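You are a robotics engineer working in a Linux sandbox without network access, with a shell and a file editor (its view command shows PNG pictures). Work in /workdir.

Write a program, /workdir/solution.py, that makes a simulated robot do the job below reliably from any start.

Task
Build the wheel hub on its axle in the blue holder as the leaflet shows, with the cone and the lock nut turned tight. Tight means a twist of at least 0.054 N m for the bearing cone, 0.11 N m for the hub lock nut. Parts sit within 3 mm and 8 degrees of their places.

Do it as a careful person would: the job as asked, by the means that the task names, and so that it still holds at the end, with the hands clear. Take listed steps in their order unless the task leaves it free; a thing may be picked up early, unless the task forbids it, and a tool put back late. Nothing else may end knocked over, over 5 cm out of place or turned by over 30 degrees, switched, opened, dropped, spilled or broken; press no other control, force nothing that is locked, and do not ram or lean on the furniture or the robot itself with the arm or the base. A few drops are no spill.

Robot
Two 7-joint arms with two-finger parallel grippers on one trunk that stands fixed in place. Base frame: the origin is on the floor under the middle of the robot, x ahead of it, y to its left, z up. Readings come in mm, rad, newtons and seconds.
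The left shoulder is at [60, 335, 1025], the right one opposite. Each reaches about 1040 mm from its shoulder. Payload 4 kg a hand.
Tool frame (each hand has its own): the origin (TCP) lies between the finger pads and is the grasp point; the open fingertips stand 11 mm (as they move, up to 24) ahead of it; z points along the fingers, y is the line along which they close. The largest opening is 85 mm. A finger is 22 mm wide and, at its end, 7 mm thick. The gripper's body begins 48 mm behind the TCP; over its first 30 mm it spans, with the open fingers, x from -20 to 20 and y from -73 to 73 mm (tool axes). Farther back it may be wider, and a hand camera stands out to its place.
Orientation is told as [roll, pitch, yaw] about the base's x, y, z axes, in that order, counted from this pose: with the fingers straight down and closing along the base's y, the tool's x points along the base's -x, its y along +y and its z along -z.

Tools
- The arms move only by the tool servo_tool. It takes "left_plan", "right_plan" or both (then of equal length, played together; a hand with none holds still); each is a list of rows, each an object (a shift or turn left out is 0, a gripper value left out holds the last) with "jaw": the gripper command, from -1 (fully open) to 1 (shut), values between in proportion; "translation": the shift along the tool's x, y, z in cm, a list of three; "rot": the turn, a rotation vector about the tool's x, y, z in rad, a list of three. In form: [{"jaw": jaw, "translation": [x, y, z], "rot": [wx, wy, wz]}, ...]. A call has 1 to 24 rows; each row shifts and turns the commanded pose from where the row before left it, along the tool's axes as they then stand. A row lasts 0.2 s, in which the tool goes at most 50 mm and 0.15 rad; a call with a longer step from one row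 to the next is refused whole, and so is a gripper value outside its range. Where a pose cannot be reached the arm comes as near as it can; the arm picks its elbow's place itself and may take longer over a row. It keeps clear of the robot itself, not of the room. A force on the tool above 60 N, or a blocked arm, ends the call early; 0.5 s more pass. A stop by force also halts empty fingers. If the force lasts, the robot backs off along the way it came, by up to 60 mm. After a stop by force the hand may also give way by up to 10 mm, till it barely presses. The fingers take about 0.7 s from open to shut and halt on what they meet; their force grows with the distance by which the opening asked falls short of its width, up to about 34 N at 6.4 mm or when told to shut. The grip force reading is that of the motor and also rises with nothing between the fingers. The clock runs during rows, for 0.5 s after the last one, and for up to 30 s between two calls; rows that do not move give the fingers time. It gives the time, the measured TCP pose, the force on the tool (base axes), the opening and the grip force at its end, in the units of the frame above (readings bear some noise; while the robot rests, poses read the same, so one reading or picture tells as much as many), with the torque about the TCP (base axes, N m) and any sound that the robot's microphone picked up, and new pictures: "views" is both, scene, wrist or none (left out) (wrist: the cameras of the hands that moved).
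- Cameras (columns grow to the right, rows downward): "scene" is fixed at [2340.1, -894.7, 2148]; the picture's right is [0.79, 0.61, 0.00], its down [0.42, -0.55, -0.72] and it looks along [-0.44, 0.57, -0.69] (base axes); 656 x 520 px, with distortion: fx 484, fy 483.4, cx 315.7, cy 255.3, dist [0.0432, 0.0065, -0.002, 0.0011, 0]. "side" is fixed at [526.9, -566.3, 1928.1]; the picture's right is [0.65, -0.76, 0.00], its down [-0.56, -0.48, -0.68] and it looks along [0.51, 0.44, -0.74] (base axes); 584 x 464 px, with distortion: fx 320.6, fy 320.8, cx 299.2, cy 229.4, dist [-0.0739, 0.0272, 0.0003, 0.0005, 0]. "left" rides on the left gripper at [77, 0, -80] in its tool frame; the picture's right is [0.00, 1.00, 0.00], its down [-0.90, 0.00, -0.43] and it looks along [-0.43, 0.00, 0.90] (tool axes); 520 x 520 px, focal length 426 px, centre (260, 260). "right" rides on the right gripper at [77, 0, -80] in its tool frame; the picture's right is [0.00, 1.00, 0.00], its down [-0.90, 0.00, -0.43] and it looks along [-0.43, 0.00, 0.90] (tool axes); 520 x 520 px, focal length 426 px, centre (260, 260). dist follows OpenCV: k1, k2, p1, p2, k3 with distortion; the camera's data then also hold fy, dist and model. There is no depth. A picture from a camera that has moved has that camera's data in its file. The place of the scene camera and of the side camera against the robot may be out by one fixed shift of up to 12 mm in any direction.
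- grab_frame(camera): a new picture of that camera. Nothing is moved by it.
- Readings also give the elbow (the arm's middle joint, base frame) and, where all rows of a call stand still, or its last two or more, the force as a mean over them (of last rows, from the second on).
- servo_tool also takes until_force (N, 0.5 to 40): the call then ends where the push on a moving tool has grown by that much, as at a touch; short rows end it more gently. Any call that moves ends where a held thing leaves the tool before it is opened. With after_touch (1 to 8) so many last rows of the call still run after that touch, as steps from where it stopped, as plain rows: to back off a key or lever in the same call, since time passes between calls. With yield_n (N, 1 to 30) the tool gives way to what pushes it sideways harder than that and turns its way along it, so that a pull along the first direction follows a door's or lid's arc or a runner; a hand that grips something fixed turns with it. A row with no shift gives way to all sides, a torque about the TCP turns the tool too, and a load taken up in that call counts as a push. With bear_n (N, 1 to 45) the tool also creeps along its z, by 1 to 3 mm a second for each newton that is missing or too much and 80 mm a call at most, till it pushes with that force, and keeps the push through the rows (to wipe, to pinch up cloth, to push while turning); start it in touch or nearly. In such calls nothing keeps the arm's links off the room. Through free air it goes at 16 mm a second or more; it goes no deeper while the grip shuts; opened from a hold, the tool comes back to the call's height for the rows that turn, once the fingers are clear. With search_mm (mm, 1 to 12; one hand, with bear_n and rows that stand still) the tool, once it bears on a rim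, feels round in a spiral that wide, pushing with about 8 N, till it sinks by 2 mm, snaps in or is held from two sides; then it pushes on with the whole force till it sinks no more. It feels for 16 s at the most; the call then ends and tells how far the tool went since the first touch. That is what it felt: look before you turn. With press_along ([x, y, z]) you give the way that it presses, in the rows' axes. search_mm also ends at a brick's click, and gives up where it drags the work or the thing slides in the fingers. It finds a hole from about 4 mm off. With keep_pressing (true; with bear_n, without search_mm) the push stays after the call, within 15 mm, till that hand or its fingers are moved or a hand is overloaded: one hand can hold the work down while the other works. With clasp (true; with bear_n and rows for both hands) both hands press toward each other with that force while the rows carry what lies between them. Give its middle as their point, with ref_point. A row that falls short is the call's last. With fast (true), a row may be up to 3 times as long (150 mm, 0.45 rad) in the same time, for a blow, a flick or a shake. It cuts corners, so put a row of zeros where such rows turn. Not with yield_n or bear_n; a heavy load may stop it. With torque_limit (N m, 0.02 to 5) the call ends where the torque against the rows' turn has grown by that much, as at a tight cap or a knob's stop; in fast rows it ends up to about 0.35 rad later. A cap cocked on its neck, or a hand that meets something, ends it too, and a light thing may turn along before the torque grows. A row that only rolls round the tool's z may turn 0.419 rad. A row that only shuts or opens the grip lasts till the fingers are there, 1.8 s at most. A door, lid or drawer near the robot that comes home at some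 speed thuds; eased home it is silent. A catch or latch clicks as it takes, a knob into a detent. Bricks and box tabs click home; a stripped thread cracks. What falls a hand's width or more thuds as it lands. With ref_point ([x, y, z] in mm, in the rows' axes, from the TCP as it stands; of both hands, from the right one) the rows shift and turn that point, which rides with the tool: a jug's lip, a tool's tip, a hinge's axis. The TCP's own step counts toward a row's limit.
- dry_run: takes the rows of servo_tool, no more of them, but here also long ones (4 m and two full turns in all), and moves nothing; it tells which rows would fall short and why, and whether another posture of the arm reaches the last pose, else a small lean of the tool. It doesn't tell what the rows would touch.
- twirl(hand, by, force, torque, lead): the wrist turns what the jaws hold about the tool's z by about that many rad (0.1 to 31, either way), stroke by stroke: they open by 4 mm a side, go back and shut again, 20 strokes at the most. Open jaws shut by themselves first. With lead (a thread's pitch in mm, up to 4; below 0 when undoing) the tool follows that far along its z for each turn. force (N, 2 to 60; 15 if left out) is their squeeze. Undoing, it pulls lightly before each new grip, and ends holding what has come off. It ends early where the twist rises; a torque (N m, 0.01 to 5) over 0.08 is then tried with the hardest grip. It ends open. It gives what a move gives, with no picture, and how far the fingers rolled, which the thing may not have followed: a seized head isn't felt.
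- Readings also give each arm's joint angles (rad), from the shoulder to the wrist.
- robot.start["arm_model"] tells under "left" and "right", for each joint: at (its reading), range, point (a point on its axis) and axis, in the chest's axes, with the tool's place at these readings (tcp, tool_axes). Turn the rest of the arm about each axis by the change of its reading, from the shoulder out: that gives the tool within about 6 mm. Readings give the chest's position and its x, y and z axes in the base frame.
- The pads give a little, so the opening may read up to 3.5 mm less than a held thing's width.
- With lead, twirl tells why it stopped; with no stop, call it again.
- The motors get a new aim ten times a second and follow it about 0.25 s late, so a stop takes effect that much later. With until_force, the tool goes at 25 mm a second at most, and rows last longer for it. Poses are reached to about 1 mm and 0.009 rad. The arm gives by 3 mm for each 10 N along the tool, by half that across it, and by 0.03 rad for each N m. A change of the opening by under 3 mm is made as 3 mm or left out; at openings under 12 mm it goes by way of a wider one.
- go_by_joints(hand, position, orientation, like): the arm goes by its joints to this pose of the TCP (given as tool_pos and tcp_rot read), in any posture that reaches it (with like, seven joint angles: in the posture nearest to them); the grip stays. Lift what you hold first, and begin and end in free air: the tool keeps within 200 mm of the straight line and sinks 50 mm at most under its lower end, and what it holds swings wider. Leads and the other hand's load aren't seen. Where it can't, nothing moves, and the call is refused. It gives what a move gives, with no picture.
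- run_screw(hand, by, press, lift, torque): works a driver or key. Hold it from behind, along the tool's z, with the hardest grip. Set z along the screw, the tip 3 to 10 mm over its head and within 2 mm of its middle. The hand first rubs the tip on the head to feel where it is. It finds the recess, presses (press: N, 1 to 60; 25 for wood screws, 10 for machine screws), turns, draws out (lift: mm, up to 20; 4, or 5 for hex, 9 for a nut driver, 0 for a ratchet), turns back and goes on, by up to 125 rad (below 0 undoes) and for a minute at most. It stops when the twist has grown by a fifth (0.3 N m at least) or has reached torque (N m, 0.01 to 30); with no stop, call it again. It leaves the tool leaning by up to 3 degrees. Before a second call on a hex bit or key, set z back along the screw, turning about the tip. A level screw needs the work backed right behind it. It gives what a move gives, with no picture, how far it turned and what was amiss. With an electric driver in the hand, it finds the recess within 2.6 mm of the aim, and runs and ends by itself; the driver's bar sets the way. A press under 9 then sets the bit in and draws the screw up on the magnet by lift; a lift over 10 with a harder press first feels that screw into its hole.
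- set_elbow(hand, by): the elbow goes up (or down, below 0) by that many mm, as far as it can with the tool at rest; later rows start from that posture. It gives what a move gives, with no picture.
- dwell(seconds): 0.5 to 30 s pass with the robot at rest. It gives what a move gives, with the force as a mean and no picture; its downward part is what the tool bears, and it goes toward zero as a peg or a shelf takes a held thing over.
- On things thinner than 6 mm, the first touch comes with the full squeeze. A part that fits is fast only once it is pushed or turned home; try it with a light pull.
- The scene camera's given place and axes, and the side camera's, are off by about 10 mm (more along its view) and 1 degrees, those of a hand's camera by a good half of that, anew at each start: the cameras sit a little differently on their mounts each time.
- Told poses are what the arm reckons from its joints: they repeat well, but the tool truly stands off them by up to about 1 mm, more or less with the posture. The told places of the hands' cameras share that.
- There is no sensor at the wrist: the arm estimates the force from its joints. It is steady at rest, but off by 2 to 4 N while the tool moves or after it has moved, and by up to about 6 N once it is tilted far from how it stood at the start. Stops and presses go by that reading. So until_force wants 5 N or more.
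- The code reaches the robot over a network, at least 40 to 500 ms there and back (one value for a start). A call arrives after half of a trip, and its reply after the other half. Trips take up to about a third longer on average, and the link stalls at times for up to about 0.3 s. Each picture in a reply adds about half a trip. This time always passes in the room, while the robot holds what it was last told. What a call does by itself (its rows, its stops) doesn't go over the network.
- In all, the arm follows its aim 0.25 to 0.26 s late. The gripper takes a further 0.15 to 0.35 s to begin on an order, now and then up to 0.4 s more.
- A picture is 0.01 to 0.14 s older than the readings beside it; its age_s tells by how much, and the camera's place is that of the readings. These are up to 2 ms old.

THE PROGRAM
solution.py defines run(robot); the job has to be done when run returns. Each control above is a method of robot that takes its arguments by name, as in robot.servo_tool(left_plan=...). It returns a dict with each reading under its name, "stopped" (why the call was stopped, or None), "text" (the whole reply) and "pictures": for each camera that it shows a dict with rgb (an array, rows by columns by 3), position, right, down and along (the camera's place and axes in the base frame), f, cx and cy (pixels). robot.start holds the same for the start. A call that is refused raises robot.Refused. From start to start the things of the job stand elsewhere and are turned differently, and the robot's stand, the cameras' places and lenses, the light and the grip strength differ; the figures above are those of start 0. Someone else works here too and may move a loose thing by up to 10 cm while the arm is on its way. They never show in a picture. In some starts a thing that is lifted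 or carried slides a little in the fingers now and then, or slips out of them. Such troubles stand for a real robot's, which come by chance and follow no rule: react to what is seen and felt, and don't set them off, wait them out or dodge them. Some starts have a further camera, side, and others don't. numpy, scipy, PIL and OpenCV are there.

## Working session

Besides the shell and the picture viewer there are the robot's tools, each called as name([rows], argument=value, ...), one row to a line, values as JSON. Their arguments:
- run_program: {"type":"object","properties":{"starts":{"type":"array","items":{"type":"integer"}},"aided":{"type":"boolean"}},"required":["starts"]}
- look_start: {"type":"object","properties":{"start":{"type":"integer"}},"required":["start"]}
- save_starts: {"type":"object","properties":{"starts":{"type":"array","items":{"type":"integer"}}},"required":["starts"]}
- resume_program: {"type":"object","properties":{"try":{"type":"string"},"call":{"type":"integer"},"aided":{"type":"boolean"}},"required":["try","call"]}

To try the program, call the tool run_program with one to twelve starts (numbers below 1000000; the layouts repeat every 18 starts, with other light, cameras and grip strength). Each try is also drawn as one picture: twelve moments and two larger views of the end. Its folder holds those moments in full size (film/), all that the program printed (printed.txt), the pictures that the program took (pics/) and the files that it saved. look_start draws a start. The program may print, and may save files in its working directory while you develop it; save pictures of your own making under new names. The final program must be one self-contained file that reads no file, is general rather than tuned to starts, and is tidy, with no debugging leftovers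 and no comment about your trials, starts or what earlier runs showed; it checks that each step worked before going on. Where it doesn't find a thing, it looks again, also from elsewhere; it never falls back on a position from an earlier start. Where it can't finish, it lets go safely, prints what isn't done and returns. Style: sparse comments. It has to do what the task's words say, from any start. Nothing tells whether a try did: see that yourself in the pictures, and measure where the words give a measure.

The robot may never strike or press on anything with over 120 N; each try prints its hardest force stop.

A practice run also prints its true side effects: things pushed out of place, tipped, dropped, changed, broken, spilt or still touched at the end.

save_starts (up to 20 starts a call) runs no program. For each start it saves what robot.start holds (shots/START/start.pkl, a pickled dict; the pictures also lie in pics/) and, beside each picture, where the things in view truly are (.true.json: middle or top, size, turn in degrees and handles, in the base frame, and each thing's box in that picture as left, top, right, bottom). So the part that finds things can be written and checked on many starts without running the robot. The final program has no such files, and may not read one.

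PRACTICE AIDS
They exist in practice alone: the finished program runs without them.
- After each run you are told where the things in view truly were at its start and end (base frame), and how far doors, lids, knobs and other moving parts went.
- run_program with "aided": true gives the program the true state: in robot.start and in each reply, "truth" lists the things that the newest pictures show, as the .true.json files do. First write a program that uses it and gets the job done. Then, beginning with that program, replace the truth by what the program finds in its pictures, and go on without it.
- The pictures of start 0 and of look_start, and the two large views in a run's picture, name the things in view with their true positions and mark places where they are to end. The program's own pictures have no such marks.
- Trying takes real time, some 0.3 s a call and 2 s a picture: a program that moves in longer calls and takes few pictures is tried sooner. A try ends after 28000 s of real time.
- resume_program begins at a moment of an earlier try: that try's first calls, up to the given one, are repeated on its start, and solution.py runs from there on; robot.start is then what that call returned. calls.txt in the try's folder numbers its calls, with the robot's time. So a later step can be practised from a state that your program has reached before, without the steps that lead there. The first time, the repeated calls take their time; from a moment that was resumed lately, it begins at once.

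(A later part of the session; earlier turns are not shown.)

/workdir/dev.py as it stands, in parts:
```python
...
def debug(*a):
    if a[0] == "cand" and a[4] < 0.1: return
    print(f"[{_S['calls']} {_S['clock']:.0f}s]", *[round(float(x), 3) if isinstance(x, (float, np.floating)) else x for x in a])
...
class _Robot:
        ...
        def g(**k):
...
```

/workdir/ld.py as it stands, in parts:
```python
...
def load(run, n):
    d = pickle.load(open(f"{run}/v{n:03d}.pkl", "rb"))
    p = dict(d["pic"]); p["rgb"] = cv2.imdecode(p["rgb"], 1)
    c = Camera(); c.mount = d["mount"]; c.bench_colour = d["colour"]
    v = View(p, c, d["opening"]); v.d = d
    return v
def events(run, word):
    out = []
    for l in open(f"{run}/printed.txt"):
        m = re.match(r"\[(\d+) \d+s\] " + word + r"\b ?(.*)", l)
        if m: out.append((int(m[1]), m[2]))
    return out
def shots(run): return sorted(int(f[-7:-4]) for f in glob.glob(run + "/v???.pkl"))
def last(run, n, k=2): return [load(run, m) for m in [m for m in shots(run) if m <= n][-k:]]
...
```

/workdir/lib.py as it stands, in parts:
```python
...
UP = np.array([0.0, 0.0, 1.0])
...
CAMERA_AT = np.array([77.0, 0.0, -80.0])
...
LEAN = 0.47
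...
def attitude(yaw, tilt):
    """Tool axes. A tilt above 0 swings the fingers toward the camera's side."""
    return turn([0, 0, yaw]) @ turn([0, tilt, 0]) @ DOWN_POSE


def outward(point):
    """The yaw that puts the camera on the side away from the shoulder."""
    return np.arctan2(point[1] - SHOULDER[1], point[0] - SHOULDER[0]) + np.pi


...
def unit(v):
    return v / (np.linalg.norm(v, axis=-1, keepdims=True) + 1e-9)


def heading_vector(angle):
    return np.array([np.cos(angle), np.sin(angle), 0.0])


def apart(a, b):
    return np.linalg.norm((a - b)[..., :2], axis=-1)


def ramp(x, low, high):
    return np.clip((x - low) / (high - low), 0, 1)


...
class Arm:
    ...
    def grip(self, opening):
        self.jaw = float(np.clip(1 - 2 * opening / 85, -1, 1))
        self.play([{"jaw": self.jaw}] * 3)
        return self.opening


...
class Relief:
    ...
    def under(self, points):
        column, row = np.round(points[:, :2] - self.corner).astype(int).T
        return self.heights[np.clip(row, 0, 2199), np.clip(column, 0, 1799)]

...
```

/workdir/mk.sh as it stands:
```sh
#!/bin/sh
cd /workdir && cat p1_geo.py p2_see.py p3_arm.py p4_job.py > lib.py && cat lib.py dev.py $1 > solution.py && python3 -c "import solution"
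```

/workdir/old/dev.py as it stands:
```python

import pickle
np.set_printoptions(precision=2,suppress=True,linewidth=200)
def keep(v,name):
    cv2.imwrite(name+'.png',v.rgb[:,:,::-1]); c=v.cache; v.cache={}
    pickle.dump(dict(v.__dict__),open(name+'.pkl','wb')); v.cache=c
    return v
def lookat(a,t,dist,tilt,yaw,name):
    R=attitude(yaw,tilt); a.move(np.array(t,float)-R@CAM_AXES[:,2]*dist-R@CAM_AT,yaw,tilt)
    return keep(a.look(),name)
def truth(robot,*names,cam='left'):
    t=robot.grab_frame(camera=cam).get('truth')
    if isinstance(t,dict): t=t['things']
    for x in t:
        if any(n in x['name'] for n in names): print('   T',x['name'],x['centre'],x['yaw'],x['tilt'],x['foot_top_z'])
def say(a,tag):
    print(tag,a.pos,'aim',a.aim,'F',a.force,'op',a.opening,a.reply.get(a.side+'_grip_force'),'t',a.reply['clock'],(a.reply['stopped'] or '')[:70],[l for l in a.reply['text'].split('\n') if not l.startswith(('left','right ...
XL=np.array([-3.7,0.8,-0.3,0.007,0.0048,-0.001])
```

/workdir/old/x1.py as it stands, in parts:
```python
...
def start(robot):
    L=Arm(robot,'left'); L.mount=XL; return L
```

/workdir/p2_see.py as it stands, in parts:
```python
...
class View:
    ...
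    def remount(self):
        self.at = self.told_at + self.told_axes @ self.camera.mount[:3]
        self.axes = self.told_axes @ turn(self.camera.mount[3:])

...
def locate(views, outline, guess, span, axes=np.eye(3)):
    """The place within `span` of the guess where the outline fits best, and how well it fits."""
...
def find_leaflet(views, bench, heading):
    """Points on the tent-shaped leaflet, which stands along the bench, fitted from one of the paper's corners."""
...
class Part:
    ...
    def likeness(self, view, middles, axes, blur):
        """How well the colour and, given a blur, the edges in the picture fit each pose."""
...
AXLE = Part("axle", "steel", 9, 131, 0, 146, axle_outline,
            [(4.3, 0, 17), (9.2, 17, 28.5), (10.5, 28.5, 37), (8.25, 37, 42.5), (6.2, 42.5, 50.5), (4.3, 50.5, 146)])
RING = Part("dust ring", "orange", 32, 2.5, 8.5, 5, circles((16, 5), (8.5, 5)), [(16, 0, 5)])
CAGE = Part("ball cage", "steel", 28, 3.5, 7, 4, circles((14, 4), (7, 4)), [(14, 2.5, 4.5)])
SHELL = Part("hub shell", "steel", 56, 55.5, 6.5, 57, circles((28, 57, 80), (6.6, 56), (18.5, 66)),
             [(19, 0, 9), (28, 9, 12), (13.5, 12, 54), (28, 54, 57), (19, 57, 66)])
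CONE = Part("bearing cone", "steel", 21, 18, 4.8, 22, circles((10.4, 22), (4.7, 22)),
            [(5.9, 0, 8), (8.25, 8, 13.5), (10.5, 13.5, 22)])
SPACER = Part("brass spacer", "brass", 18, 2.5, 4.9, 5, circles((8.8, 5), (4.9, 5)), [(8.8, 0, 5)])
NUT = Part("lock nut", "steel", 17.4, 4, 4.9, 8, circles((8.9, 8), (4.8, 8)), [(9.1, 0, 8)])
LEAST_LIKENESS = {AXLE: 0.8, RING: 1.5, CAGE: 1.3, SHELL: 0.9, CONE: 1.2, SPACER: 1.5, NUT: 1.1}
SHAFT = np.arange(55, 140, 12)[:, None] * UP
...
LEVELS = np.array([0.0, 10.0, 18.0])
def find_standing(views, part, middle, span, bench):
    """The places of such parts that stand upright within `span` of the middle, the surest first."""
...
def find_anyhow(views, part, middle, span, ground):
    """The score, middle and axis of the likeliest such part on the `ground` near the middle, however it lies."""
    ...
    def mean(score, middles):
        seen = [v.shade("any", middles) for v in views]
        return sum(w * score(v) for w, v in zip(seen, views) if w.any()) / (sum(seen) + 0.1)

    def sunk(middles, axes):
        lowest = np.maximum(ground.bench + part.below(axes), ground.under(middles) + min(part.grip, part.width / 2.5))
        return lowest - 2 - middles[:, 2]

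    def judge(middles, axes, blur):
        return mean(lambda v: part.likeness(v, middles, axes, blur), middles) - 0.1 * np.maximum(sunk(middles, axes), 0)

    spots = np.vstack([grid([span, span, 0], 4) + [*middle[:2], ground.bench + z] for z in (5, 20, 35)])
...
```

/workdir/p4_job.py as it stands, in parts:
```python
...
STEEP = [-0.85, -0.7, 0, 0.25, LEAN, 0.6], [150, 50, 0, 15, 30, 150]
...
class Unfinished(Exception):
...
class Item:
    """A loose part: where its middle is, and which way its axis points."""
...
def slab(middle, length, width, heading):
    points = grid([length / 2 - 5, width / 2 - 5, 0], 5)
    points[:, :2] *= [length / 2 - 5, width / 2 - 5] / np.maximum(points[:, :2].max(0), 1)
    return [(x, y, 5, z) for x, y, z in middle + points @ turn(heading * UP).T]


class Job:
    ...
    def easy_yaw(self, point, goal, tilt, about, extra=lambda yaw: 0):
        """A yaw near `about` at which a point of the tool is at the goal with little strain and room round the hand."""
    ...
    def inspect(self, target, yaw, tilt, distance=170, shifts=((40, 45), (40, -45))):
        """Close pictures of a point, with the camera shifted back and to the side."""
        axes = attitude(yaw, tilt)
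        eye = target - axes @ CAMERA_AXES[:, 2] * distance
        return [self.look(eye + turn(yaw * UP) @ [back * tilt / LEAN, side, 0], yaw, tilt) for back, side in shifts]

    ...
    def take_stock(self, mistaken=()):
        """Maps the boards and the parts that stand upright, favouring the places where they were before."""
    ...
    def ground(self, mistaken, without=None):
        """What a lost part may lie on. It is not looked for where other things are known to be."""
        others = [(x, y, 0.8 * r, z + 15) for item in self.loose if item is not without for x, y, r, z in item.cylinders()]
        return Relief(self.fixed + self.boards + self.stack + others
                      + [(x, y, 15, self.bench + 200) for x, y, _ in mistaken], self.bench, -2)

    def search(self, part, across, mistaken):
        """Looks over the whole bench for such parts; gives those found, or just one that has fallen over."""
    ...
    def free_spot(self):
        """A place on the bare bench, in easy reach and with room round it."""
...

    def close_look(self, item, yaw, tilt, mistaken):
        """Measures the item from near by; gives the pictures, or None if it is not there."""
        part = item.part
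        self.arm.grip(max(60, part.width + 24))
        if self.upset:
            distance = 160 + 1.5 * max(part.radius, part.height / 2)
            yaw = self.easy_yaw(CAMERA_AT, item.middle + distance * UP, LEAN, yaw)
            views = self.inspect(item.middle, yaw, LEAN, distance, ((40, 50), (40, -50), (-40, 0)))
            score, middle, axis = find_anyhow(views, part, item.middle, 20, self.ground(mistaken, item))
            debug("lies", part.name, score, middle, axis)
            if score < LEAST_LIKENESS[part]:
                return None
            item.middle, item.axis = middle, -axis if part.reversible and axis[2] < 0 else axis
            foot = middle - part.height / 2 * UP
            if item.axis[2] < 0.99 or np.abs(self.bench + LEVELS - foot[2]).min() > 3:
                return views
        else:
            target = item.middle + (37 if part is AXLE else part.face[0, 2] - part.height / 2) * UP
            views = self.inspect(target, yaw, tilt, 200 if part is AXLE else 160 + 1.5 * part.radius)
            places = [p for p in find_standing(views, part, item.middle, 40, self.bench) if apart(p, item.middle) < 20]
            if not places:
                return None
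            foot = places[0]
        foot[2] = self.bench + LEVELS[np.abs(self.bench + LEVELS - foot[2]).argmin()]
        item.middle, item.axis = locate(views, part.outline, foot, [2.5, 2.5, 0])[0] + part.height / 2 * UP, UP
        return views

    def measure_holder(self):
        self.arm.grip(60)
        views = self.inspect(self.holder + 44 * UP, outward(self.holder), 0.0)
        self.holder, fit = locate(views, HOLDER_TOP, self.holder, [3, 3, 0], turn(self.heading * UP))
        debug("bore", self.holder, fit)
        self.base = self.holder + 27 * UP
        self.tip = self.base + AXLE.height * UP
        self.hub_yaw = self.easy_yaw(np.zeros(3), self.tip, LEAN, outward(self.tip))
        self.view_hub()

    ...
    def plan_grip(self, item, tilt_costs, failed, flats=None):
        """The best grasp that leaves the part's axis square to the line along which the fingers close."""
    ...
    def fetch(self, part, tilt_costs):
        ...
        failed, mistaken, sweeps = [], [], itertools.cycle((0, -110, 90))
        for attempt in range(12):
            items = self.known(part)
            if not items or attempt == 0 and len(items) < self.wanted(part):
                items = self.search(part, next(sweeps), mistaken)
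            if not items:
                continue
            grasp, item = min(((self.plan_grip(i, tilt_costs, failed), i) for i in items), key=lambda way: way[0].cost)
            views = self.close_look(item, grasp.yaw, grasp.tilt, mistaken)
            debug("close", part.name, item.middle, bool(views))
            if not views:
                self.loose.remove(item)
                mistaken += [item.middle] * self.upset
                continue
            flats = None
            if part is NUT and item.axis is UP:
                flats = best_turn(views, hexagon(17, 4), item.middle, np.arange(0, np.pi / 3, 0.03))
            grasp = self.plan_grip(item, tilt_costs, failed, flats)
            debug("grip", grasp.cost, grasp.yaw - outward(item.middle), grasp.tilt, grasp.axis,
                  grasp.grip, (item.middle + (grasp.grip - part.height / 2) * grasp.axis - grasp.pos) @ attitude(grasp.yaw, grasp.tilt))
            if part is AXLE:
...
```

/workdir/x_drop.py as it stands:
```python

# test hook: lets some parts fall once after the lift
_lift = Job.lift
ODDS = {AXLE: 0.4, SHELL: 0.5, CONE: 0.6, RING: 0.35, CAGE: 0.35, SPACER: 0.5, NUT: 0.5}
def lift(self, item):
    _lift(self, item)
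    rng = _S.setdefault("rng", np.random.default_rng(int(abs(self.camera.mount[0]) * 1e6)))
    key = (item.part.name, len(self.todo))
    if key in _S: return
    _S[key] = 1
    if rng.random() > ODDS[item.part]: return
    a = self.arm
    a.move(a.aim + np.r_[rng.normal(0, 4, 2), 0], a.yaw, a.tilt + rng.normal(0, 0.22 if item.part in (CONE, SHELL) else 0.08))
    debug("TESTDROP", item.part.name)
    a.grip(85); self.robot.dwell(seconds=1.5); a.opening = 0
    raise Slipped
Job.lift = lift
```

```bash
cd /workdir && cat > oj.py <<'E'
from ld import *
import time, pickle, sys
def mkjob(run):
    n0=events(run,"holder")[0][0]
    vs=[load(run,n) for n in shots(run) if n<=n0]
    later=load(run,[n for n in shots(run) if n>n0][0])
    class R: start=pickle.load(open("shots/0/start.pkl","rb"))
    j=Job(R()); j.camera=later.camera; j.bench=later.d["bench"]
    for v in vs: v.camera=j.camera; v.remount()
    j.above=vs[-4:]
    h=events(run,"holder")[0][1]; j.holder=np.array([float(x) for x in h[1:h.index("]")].split()]); j.heading=np.radians(float(h[h.index("]")+1:].split()[1]))
    j.fixed = [(x, y, 9, z + 12) for x, y, z in find_leaflet(vs, j.bench, j.heading)]
    j.fixed += slab(j.holder + 10 * UP, 110, 70, j.heading) + [(*j.holder[:2], 19, j.bench + 49)]
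    j.take_stock(); j.base=j.holder+27*UP
    return j
def gshow(i,g):
    return (round(g.cost), round(g.yaw-outward(i.middle),2), g.tilt, g.grip, (i.middle+(g.grip-i.part.height/2)*g.axis-g.pos)@attitude(g.yaw,g.tilt))
E
cat > t3.py <<'E'
from oj import *
for s,ns in ((0,[50]),(2,[54]),(9,[52,87,140])):
    run=f"runs/028_start{s}"; j=mkjob(run)
    j.loose=[i for i in j.loose if i.part is not AXLE]; keep=list(j.loose)
    for n in ns:
        j.loose=list(keep); j.above=last(run,n,4); j.overview=lambda a: None
        lib.debug=lambda *a: print("  ",*a) if a[0]=="search" or a[:2]==("cand","axle") else None
        t=time.time(); r=j.search(AXLE,0 if n!=87 else 1,[]); print(s,n,[(i.middle,i.axis) for i in r], round(time.time()-t,1))
        lib.debug=lambda *a: None
        print("   anyhow",find_anyhow(j.above,AXLE,j.holder,420,j.ground([],r[0] if r else None)))
for s,n in ((2,62),(9,94)):
    run=f"runs/028_start{s}"; j=mkjob(run); j.loose=[i for i in j.loose if i.part is not AXLE]
    m=np.array([626,415,759.]) if s==2 else np.array([648,104,763.])
    sc,m,a=find_anyhow(last(run,n,3),AXLE,m,20,j.ground([])); i=Item(AXLE,m,a); print(sc,m,a)
    t=time.time(); print(gshow(i,j.plan_grip(i,STEEP,[])), time.time()-t)
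    sp=j.free_spot(); print(sp)
    for d in np.arange(0,6.28,0.785):
        i=Item(AXLE,sp+8.2*UP,unit(heading_vector(d)-0.055*UP)); t=time.time(); print(round(d,1),gshow(i,j.plan_grip(i,STEEP,[])), round(time.time()-t,2))
E
python3 t3.py
```

```text
   cand axle [571.23 236.21 758.06] 0.3419068132699335 0.21427556221443902 1
   cand axle [685.63 374.51 758.06] 0.2745708499364091 0.07356341962598327 1
   cand axle [586.23 229.81 758.06] 0.14716872385158644 0.06567309003526238 1
   cand axle [664.78  74.96 750.81] 0.21195090612266987 0.06857134986621403 2
   cand axle [684.03  63.86 769.76] 0.16063562609876827 0.009563333762817278 2
   cand axle [581.28 253.56 764.86] 0.12890184478161548 0.04658197767032276 2
0 50 [(array([571.23, 236.21, 831.06]), array([0., 0., 1.]))] 7.2
   anyhow (np.float64(0.9138543605804443), array([634.54, 341.38, 821.04]), array([ 0.15, -0.25,  0.96]))
   cand axle [636.43 409.63 758.94] 0.19555056866567863 0.11440812809798954 1
   cand axle [615.63 430.98 758.94] 0.21136281216243344 0.13450345427068353 1
   cand axle [677.28 252.23 747.24] 0.2122231261502809 0.0847440229987136 2
   cand axle [687.03 400.88 758.94] 0.22926754033593189 0.09881951509423165 1
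   cand axle [684.53 108.63 770.64] 0.17107549014469953 -0.004960213356162386 2
   cand axle [672.13 444.93 758.94] 0.24820369051832292 0.08032174559685092 1
2 54 [(array([615.63, 430.98, 831.94]), array([0., 0., 1.]))] 6.9
   anyhow (np.float64(1.04741370677948), array([593.02, 442.18, 816.11]), array([-0.35,  0.26, -0.9 ]))
   cand axle [678.71 379.41 758.36] 0.26168490894115565 0.09092535865894907 1
   cand axle [600.11  86.31 758.36] 0.2197855982372694 0.06554632978359914 1
   cand axle [677.66 393.66 758.36] 0.20009721088740604 0.04909177012684469 1
   cand axle [772.81 431.61 758.36] 0.08657256211716718 0.0210057049040429 1
   cand axle [675.71  59.61 758.26] 0.1396244557023846 0.014144169740224213 2
   cand axle [669.01  75.81 750.56] 0.20928165656570397 0.0397140479718055 2
   search axle 1.0299370288848877 [649.46 103.29 766.2 ] [ 0.99  0.   -0.17]
9 52 [(array([649.46, 103.29, 766.2 ]), array([ 0.99,  0.  , -0.17]))] 10.7
   anyhow (np.float64(1.0299370288848877), array([649.46, 103.29, 766.2 ]), array([ 0.99,  0.  , -0.17]))
   search axle 1.2488396167755127 [671.27  91.62 816.13] [ 0.39 -0.19  0.9 ]
9 87 [(array([671.27,  91.62, 816.13]), array([ 0.39, -0.19,  0.9 ]))] 3.8
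   anyhow (np.float64(1.2488396167755127), array([671.27,  91.62, 816.13]), array([ 0.39, -0.19,  0.9 ]))
   cand axle [789.36 429.76 758.36] 0.08456682552395371 0.012495302107825228 1
   cand axle [683.86  62.11 769.91] 0.134315297425305 0.005914042583522613 2
   cand axle [812.41 444.56 758.36] 0.14902422049468877 0.044684510868385006 1
   cand axle [669.66  75.46 748.41] 0.21255347217748585 0.038306204731212726 2
   cand axle [699.16 394.31 758.36] 0.16380730534693472 0.033300570264295996 1
   cand axle [777.81 379.66 758.36] 0.1519249639002281 0.01403948864284216 1
   search axle 0.9129247069358826 [571.78  51.29 770.24] [-0.82 -0.52 -0.23]
9 140 [(array([571.78,  51.29, 770.24]), array([-0.82, -0.52, -0.23]))] 9.4
   anyhow (np.float64(0.9129247069358826), array([571.78,  51.29, 770.24]), array([-0.82, -0.52, -0.23]))
1.2676852941513062 [626.31 415.51 756.71] [ 0.79 -0.61 -0.05]
(174, np.float64(-0.8), 0.25, 70, array([-1.6,  0. , 19.7])) 0.09246659278869629
[545.03  71.93 749.94]
0.0 (167, np.float64(0.5), 0, 100, array([ 0. ,  0. , 19.7])) 0.05
0.8 (148, np.float64(-1.86), 0.9, 70, array([-9.6,  0. , 21.9])) 0.06
1.6 (90, np.float64(-1.07), 0.9, 100, array([-7. , -0. , 19.7])) 0.04
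2.4 (88, np.float64(-0.29), 0.9, 100, array([-7. ,  0. , 19.7])) 0.04
3.1 (89, np.float64(0.5), 0.9, 100, array([-7. , -0. , 19.7])) 0.04
3.9 (90, np.float64(1.28), 0.9, 100, array([-7. ,  0. , 19.7])) 0.05
4.7 (120, np.float64(1.93), 0.9, 100, array([-7. ,  0. , 19.7])) 0.05
5.5 (167, np.float64(-0.29), 0, 100, array([ 0. ,  0. , 19.7])) 0.05
1.212268590927124 [648.84 103.82 761.1 ] [ 1.   -0.   -0.05]
(225, np.float64(0.37), 0, 131, array([-9.6, -0. , 19.7])) 0.13138532638549805
[ 546.11 -145.09  749.36]
0.0 (168, np.float64(0.78), 0, 100, array([ 0. ,  0. , 19.7])) 0.05
0.8 (119, np.float64(-1.45), 0.9, 100, array([-7. , -0. , 19.7])) 0.04
1.6 (90, np.float64(-0.79), 0.9, 100, array([-7. , -0. , 19.7])) 0.04
2.4 (88, np.float64(-0.01), 0.9, 100, array([-7. ,  0. , 19.7])) 0.04
3.1 (89, np.float64(0.78), 0.9, 100, array([-7. , -0. , 19.7])) 0.04
3.9 (119, np.float64(1.43), 0.9, 100, array([-7. , -0. , 19.7])) 0.04
4.7 (168, np.float64(-0.79), 0, 100, array([ 0. ,  0. , 19.7])) 0.05
5.5 (168, np.float64(-0.01), 0.25, 100, array([-1.6,  0. , 19.7])) 0.05
```

```bash
cd /workdir && python3 - <<'E'
s=open('p2_see.py').read()
def rep(old,new,n=1):
    global s
    assert s.count(old)>=1,old
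    s=s.replace(old,new)
rep("/ (sum(seen) + 0.1)\n\n    def sunk","/ (sum(seen) + 0.3)\n\n    def sunk")
rep('''        return mean(lambda v: part.likeness(v, middles, axes, blur), middles) - 0.1 * np.maximum(sunk(middles, axes), 0)
''','''        unsteady = ramp(middles[:, 2] - ground.under(middles), 35, 80) * (axes[:, 2] < 0.99)
        return (mean(lambda v: part.likeness(v, middles, axes, blur), middles) - unsteady
                - 0.1 * np.maximum(sunk(middles, axes), 0))
''')
open('p2_see.py','w').write(s)
s=open('p4_job.py').read()
rep("find_anyhow(views, part, item.middle, 20, self.ground(mistaken, item))","find_anyhow(views, part, item.middle, 25 + part.height / 2, self.ground(mistaken, item))")
open('p4_job.py','w').write(s)
E
./mk.sh; cat > t3.py <<'E'
from oj import *
PARTS={p.name:p for p in LEAST_LIKENESS}
for s,cnt in ((0,2),(2,2),(9,5),(15,30),(4,30),(6,30)):
    run=f"runs/028_start{s}"; j=mkjob(run); allit=list(j.loose)
    ev=sorted([(n,"search",t) for n,t in events(run,"search")]+[(n,"lies",t) for n,t in events(run,"lies")])
    for n,kind,t in ev[:2*cnt]:
        name=re.match(r"[a-z ]+",t)[0].strip(); part=PARTS[name]; x=np.array(re.findall(r"-?\d+\.?\d*",t),float)
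        j.loose=[i for i in allit if i.part is not part or part in (RING,CAGE) and apart(i.middle,x[1:4])>35]
        vs=last(run,n,4 if kind=="search" else 3)
        j.stack=[(*j.holder[:2],29,j.base[2]+106)] if part in (CONE,SPACER,NUT) else []
        r=find_anyhow(vs,part,j.holder if kind=="search" else x[1:4],420 if kind=="search" else 25+part.height/2,j.ground([]))
        print(s,n,kind,name,x[0],"->",round(r[0],2),r[1].round(),r[2], "SAME" if np.linalg.norm(r[1]-x[1:4])<4 else x[1:4].round(),flush=True)
E
python3 t3.py
```

```text
0 50 search axle 1.046 -> 0.69 [626. 366. 819.] [-0.14  0.33 -0.93] [714. -54. 820.]
0 57 lies axle 1.17 -> 0.89 [ 630. -141.  827.] [0.06 0.13 0.99] [714. -56. 820.]
0 74 lies axle 1.126 -> 0.52 [ 634. -124.  785.] [0.35 0.83 0.43] [715. -61. 820.]
0 88 lies axle 1.159 -> 0.51 [ 632. -118.  793.] [0.18 0.9  0.39] [709. -63. 820.]
2 54 search axle 1.081 -> 0.9 [668. 439. 834.] [-0.07  0.04  1.  ] [624. 418. 770.]
2 62 lies axle 1.276 -> 1.2 [626. 415. 757.] [ 0.79 -0.61 -0.06] SAME
2 76 lies axle 1.286 -> 1.2 [626. 415. 757.] [ 0.79 -0.61 -0.06] SAME
2 92 lies axle 1.3 -> 1.2 [626. 415. 758.] [ 0.79 -0.61 -0.07] SAME
9 52 search axle 1.051 -> 0.93 [645. 104. 767.] [1.   0.   0.07] [677. 331. 825.]
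9 59 lies axle 0.901 -> 0.77 [676. 362. 771.] [-0.09  0.96 -0.26] [677. 361. 765.]
9 77 lies axle 0.619 -> 0.52 [699. 364. 832.] [-0.01 -0.03  1.  ] [700. 364. 841.]
9 87 search axle 1.279 -> 1.05 [671.  92. 816.] [ 0.37 -0.19  0.91] [677.  89. 827.]
9 94 lies axle 1.231 -> 1.14 [649. 104. 763.] [ 1.   -0.    0.05] SAME
9 140 search axle 0.982 -> 0.82 [572.  51. 771.] [-0.82 -0.52 -0.24] [588. -23. 818.]
9 147 lies axle 0.969 -> 0.94 [567.  51. 760.] [-0.83 -0.55 -0.11] [581. -42. 819.]
9 166 lies axle 0.999 -> 0.9 [573.  57. 760.] [-0.81 -0.59  0.  ] [580. -44. 818.]
9 182 lies axle 0.937 -> 0.7 [571.  56. 763.] [-0.82 -0.56 -0.12] [580. -38. 820.]
9 200 lies axle 0.978 -> 0.91 [572.  56. 762.] [-0.8  -0.6   0.08] [578. -31. 820.]
15 145 search hub shell 0.805 -> 0.83 [247. 538. 778.] [-0.88  0.48  0.  ] [466. 482. 793.]
15 153 lies hub shell 0.607 -> 0.51 [436. 506. 791.] [ 0.4  -0.31  0.86] [466. 493. 792.]
15 162 search hub shell 0.718 -> 0.57 [437. 480. 786.] [0.19 0.   0.98] SAME
15 172 lies hub shell 0.59 -> 0.51 [462. 481. 796.] [-0.32  0.05  0.95] [451. 475. 794.]
15 182 search hub shell 1.219 -> 1.09 [248. 539. 780.] [ 0.88 -0.48 -0.03] SAME
15 189 lies hub shell 1.233 -> 1.12 [249. 539. 779.] [ 0.88 -0.48  0.01] SAME
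15 223 lies ball cage 1.876 -> 1.76 [554. 356. 771.] [ 0.06 -0.11  0.99] SAME
15 254 lies dust ring 2.278 -> 2.14 [519. 321. 772.] [-0.07  0.    1.  ] SAME
15 287 lies bearing cone 1.854 -> 1.67 [685. 490. 762.] [-0.07 -0.03  1.  ] SAME
15 308 search bearing cone 1.335 -> 1.14 [628. 281. 768.] [-0.2   0.44  0.87] SAME
15 315 lies bearing cone 1.066 -> 0.97 [623. 283. 768.] [0.33 0.16 0.93] [632. 285. 768.]
15 325 search bearing cone 1.543 -> 1.35 [636. 507. 764.] [ 0.05  0.07 -1.  ] SAME
15 332 lies bearing cone 1.519 -> 1.39 [636. 506. 762.] [-0.    0.03 -1.  ] SAME
15 355 lies bearing cone 1.3 -> 1.15 [540. 608. 759.] [0.86 0.41 0.31] SAME
15 420 lies brass spacer 2.194 -> 2.06 [591. 250. 771.] [-0.08 -0.02  1.  ] SAME
15 444 search brass spacer 1.942 -> 1.64 [607. 217. 758.] [-0.61  0.57 -0.55] [607. 218. 763.]
15 451 lies brass spacer 1.896 -> 2.03 [607. 219. 759.] [-0.58  0.56 -0.59] SAME
15 472 search brass spacer 1.292 -> 1.21 [499. 457. 760.] [ 0.81 -0.58 -0.01] SAME
15 479 lies brass spacer 1.927 -> 1.79 [498. 459. 761.] [-0.82  0.57 -0.06] SAME
15 494 lies brass spacer 1.921 -> 1.79 [498. 459. 762.] [-0.81  0.58 -0.03] SAME
15 507 lies brass spacer 1.927 -> 1.79 [498. 459. 761.] [-0.81  0.59 -0.02] SAME
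15 521 lies brass spacer 1.928 -> 1.8 [499. 457. 759.] [ 0.82 -0.57  0.01] SAME
15 542 lies brass spacer 2.092 -> 1.94 [587. 549. 753.] [-0.03  0.02  1.  ] SAME
15 573 lies lock nut 1.958 -> 1.78 [627. 293. 775.] [-0.09  0.09  0.99] SAME
4 86 search dust ring 2.286 -> 2.09 [618. -99. 762.] [-0.07  0.17  0.98] SAME
4 93 lies dust ring 2.325 -> 2.18 [619. -99. 762.] [0.01 0.05 1.  ] SAME
4 124 lies ball cage 1.958 -> 1.84 [648. -67. 770.] [ 0.06  0.07 -1.  ] SAME
4 155 lies hub shell 1.49 -> 1.38 [560. 166. 784.] [-0.01 -0.01  1.  ] SAME
4 184 lies ball cage 1.994 -> 1.87 [638. -18. 770.] [-0.05  0.01  1.  ] SAME
4 214 lies dust ring 2.31 -> 2.16 [589. -28. 772.] [0.01 0.07 1.  ] SAME
4 244 lies bearing cone 1.865 -> 1.65 [593.  82. 760.] [-0.12  0.01  0.99] SAME
4 306 lies brass spacer 2.248 -> 2.11 [ 610. -126.  770.] [-0.1   0.04  0.99] SAME
4 330 search brass spacer 2.203 -> 2.01 [ 609. -125.  771.] [-0.23  0.28  0.93] SAME
4 337 lies brass spacer 2.267 -> 2.13 [ 610. -125.  770.] [-0.05  0.1   0.99] SAME
4 369 lies lock nut 2.036 -> 1.84 [ 658. -116.  772.] [0.03 0.12 0.99] SAME
6 128 lies hub shell 0.298 -> 1.18 [745. 165. 790.] [-0.04  0.03  1.  ] [728. 209. 787.]
6 137 search hub shell 1.741 -> 1.63 [746. 166. 784.] [-0.01  0.01  1.  ] SAME
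6 144 lies hub shell 1.593 -> 1.49 [745. 166. 785.] [-0.01 -0.    1.  ] SAME
6 165 search hub shell 1.753 -> 1.64 [752. 166. 784.] [-0.01  0.01  1.  ] SAME
6 172 lies hub shell 1.592 -> 1.49 [752. 166. 784.] [ 0.01 -0.01  1.  ] SAME
6 207 lies ball cage 1.857 -> 1.74 [706. -85. 771.] [-0.03  0.08  1.  ] SAME
6 236 lies dust ring 2.301 -> 2.16 [660. -67. 771.] [ 0.02 -0.01 -1.  ] SAME
6 267 lies bearing cone 1.835 -> 1.64 [573. 146. 761.] [-0.06  0.    1.  ] SAME
6 340 lies brass spacer 2.291 -> 2.15 [ 623. -160.  771.] [-0.05  0.06  1.  ] SAME
6 364 search brass spacer 2.191 -> 2.0 [ 624. -160.  769.] [0.11 0.28 0.95] SAME
6 371 lies brass spacer 2.274 -> 2.14 [ 623. -160.  771.] [0.02 0.01 1.  ] SAME
6 403 lies lock nut 2.01 -> 1.81 [ 669. -178.  773.] [-0.01 -0.04  1.  ] SAME
```

```bash
cd /workdir && python3 - <<'E'
s=open('p2_see.py').read()
def rep(old,new,n=1):
    global s
    assert s.count(old)>=1,old
    s=s.replace(old,new)
rep("{AXLE: 0.8, RING: 1.5, CAGE: 1.3, SHELL: 0.9, CONE: 1.2, SPACER: 1.5, NUT: 1.1}","{AXLE: 0.8, RING: 1.4, CAGE: 1.2, SHELL: 0.8, CONE: 1.05, SPACER: 1.4, NUT: 1.0}")
open('p2_see.py','w').write(s)
s=open('p4_job.py').read()
a=s.index("    def close_look("); b=s.index("    def measure_holder(")
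s=s[:a]+'''    def close_look(self, item, yaw, tilt, mistaken):
        """Measures the item from near by; gives the pictures, or None if it is not there."""
        part = item.part
        self.arm.grip(max(60, part.width + 24))
        if self.upset:
            distance = 160 + 1.5 * max(part.radius, part.height / 2)
            for _ in range(2):
                guess, yaw = item.middle, self.easy_yaw(CAMERA_AT, item.middle + distance * UP, LEAN, yaw)
                views = self.inspect(guess, yaw, LEAN, distance, ((40, 50), (40, -50), (-40, 0)))
                score, middle, axis = find_anyhow(views, part, guess, 25 + part.height / 2, self.ground(mistaken, item))
                debug("lies", part.name, score, middle, axis)
                item.middle, item.axis = middle, -axis if part.reversible and axis[2] < 0 else axis
                if apart(middle, guess) < 25 or score < 0.75 * LEAST_LIKENESS[part]:
                    break
            if score < LEAST_LIKENESS[part]:
                return None
            foot = middle - part.height / 2 * UP
            if item.axis[2] < 0.99 or np.abs(self.bench + LEVELS - foot[2]).min() > 3:
                return views
        else:
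            target = item.middle + (37 if part is AXLE else part.face[0, 2] - part.height / 2) * UP
            views = self.inspect(target, yaw, tilt, 200 if part is AXLE else 160 + 1.5 * part.radius)
            places = [p for p in find_standing(views, part, item.middle, 40, self.bench) if apart(p, item.middle) < 20]
            if not places:
                return None
            foot = places[0]
        foot[2] = self.bench + LEVELS[np.abs(self.bench + LEVELS - foot[2]).argmin()]
        item.middle, item.axis = locate(views, part.outline, foot, [2.5, 2.5, 0])[0] + part.height / 2 * UP, UP
        return views

'''+s[b:]
rep('''            views = self.close_look(item, grasp.yaw, grasp.tilt, mistaken)
''','''            guess = item.middle
            views = self.close_look(item, grasp.yaw, grasp.tilt, mistaken)
''')
rep("mistaken += [item.middle] * self.upset","mistaken += [guess] * self.upset")
rep("[(x, y, 15, self.bench + 200) for x, y, _ in mistaken]","[(x, y, 20, self.bench + 200) for x, y, _ in mistaken]")
rep("others = [(x, y, 0.8 * r, z + 15)","others = [(x, y, r + 3, z + 15)")
open('p4_job.py','w').write(s)
E
cat > x_axle.py <<'E'

ODDS[AXLE] = 1.0
_put = Job.put_on
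def put_on(self, part, *a):
    if part is not AXLE: raise Unfinished("test over")
    _put(self, part, *a)
Job.put_on = put_on
E
cat x_drop.py x_axle.py > x_tmp.py; ./mk.sh x_tmp.py
```

```text
(no output)
```

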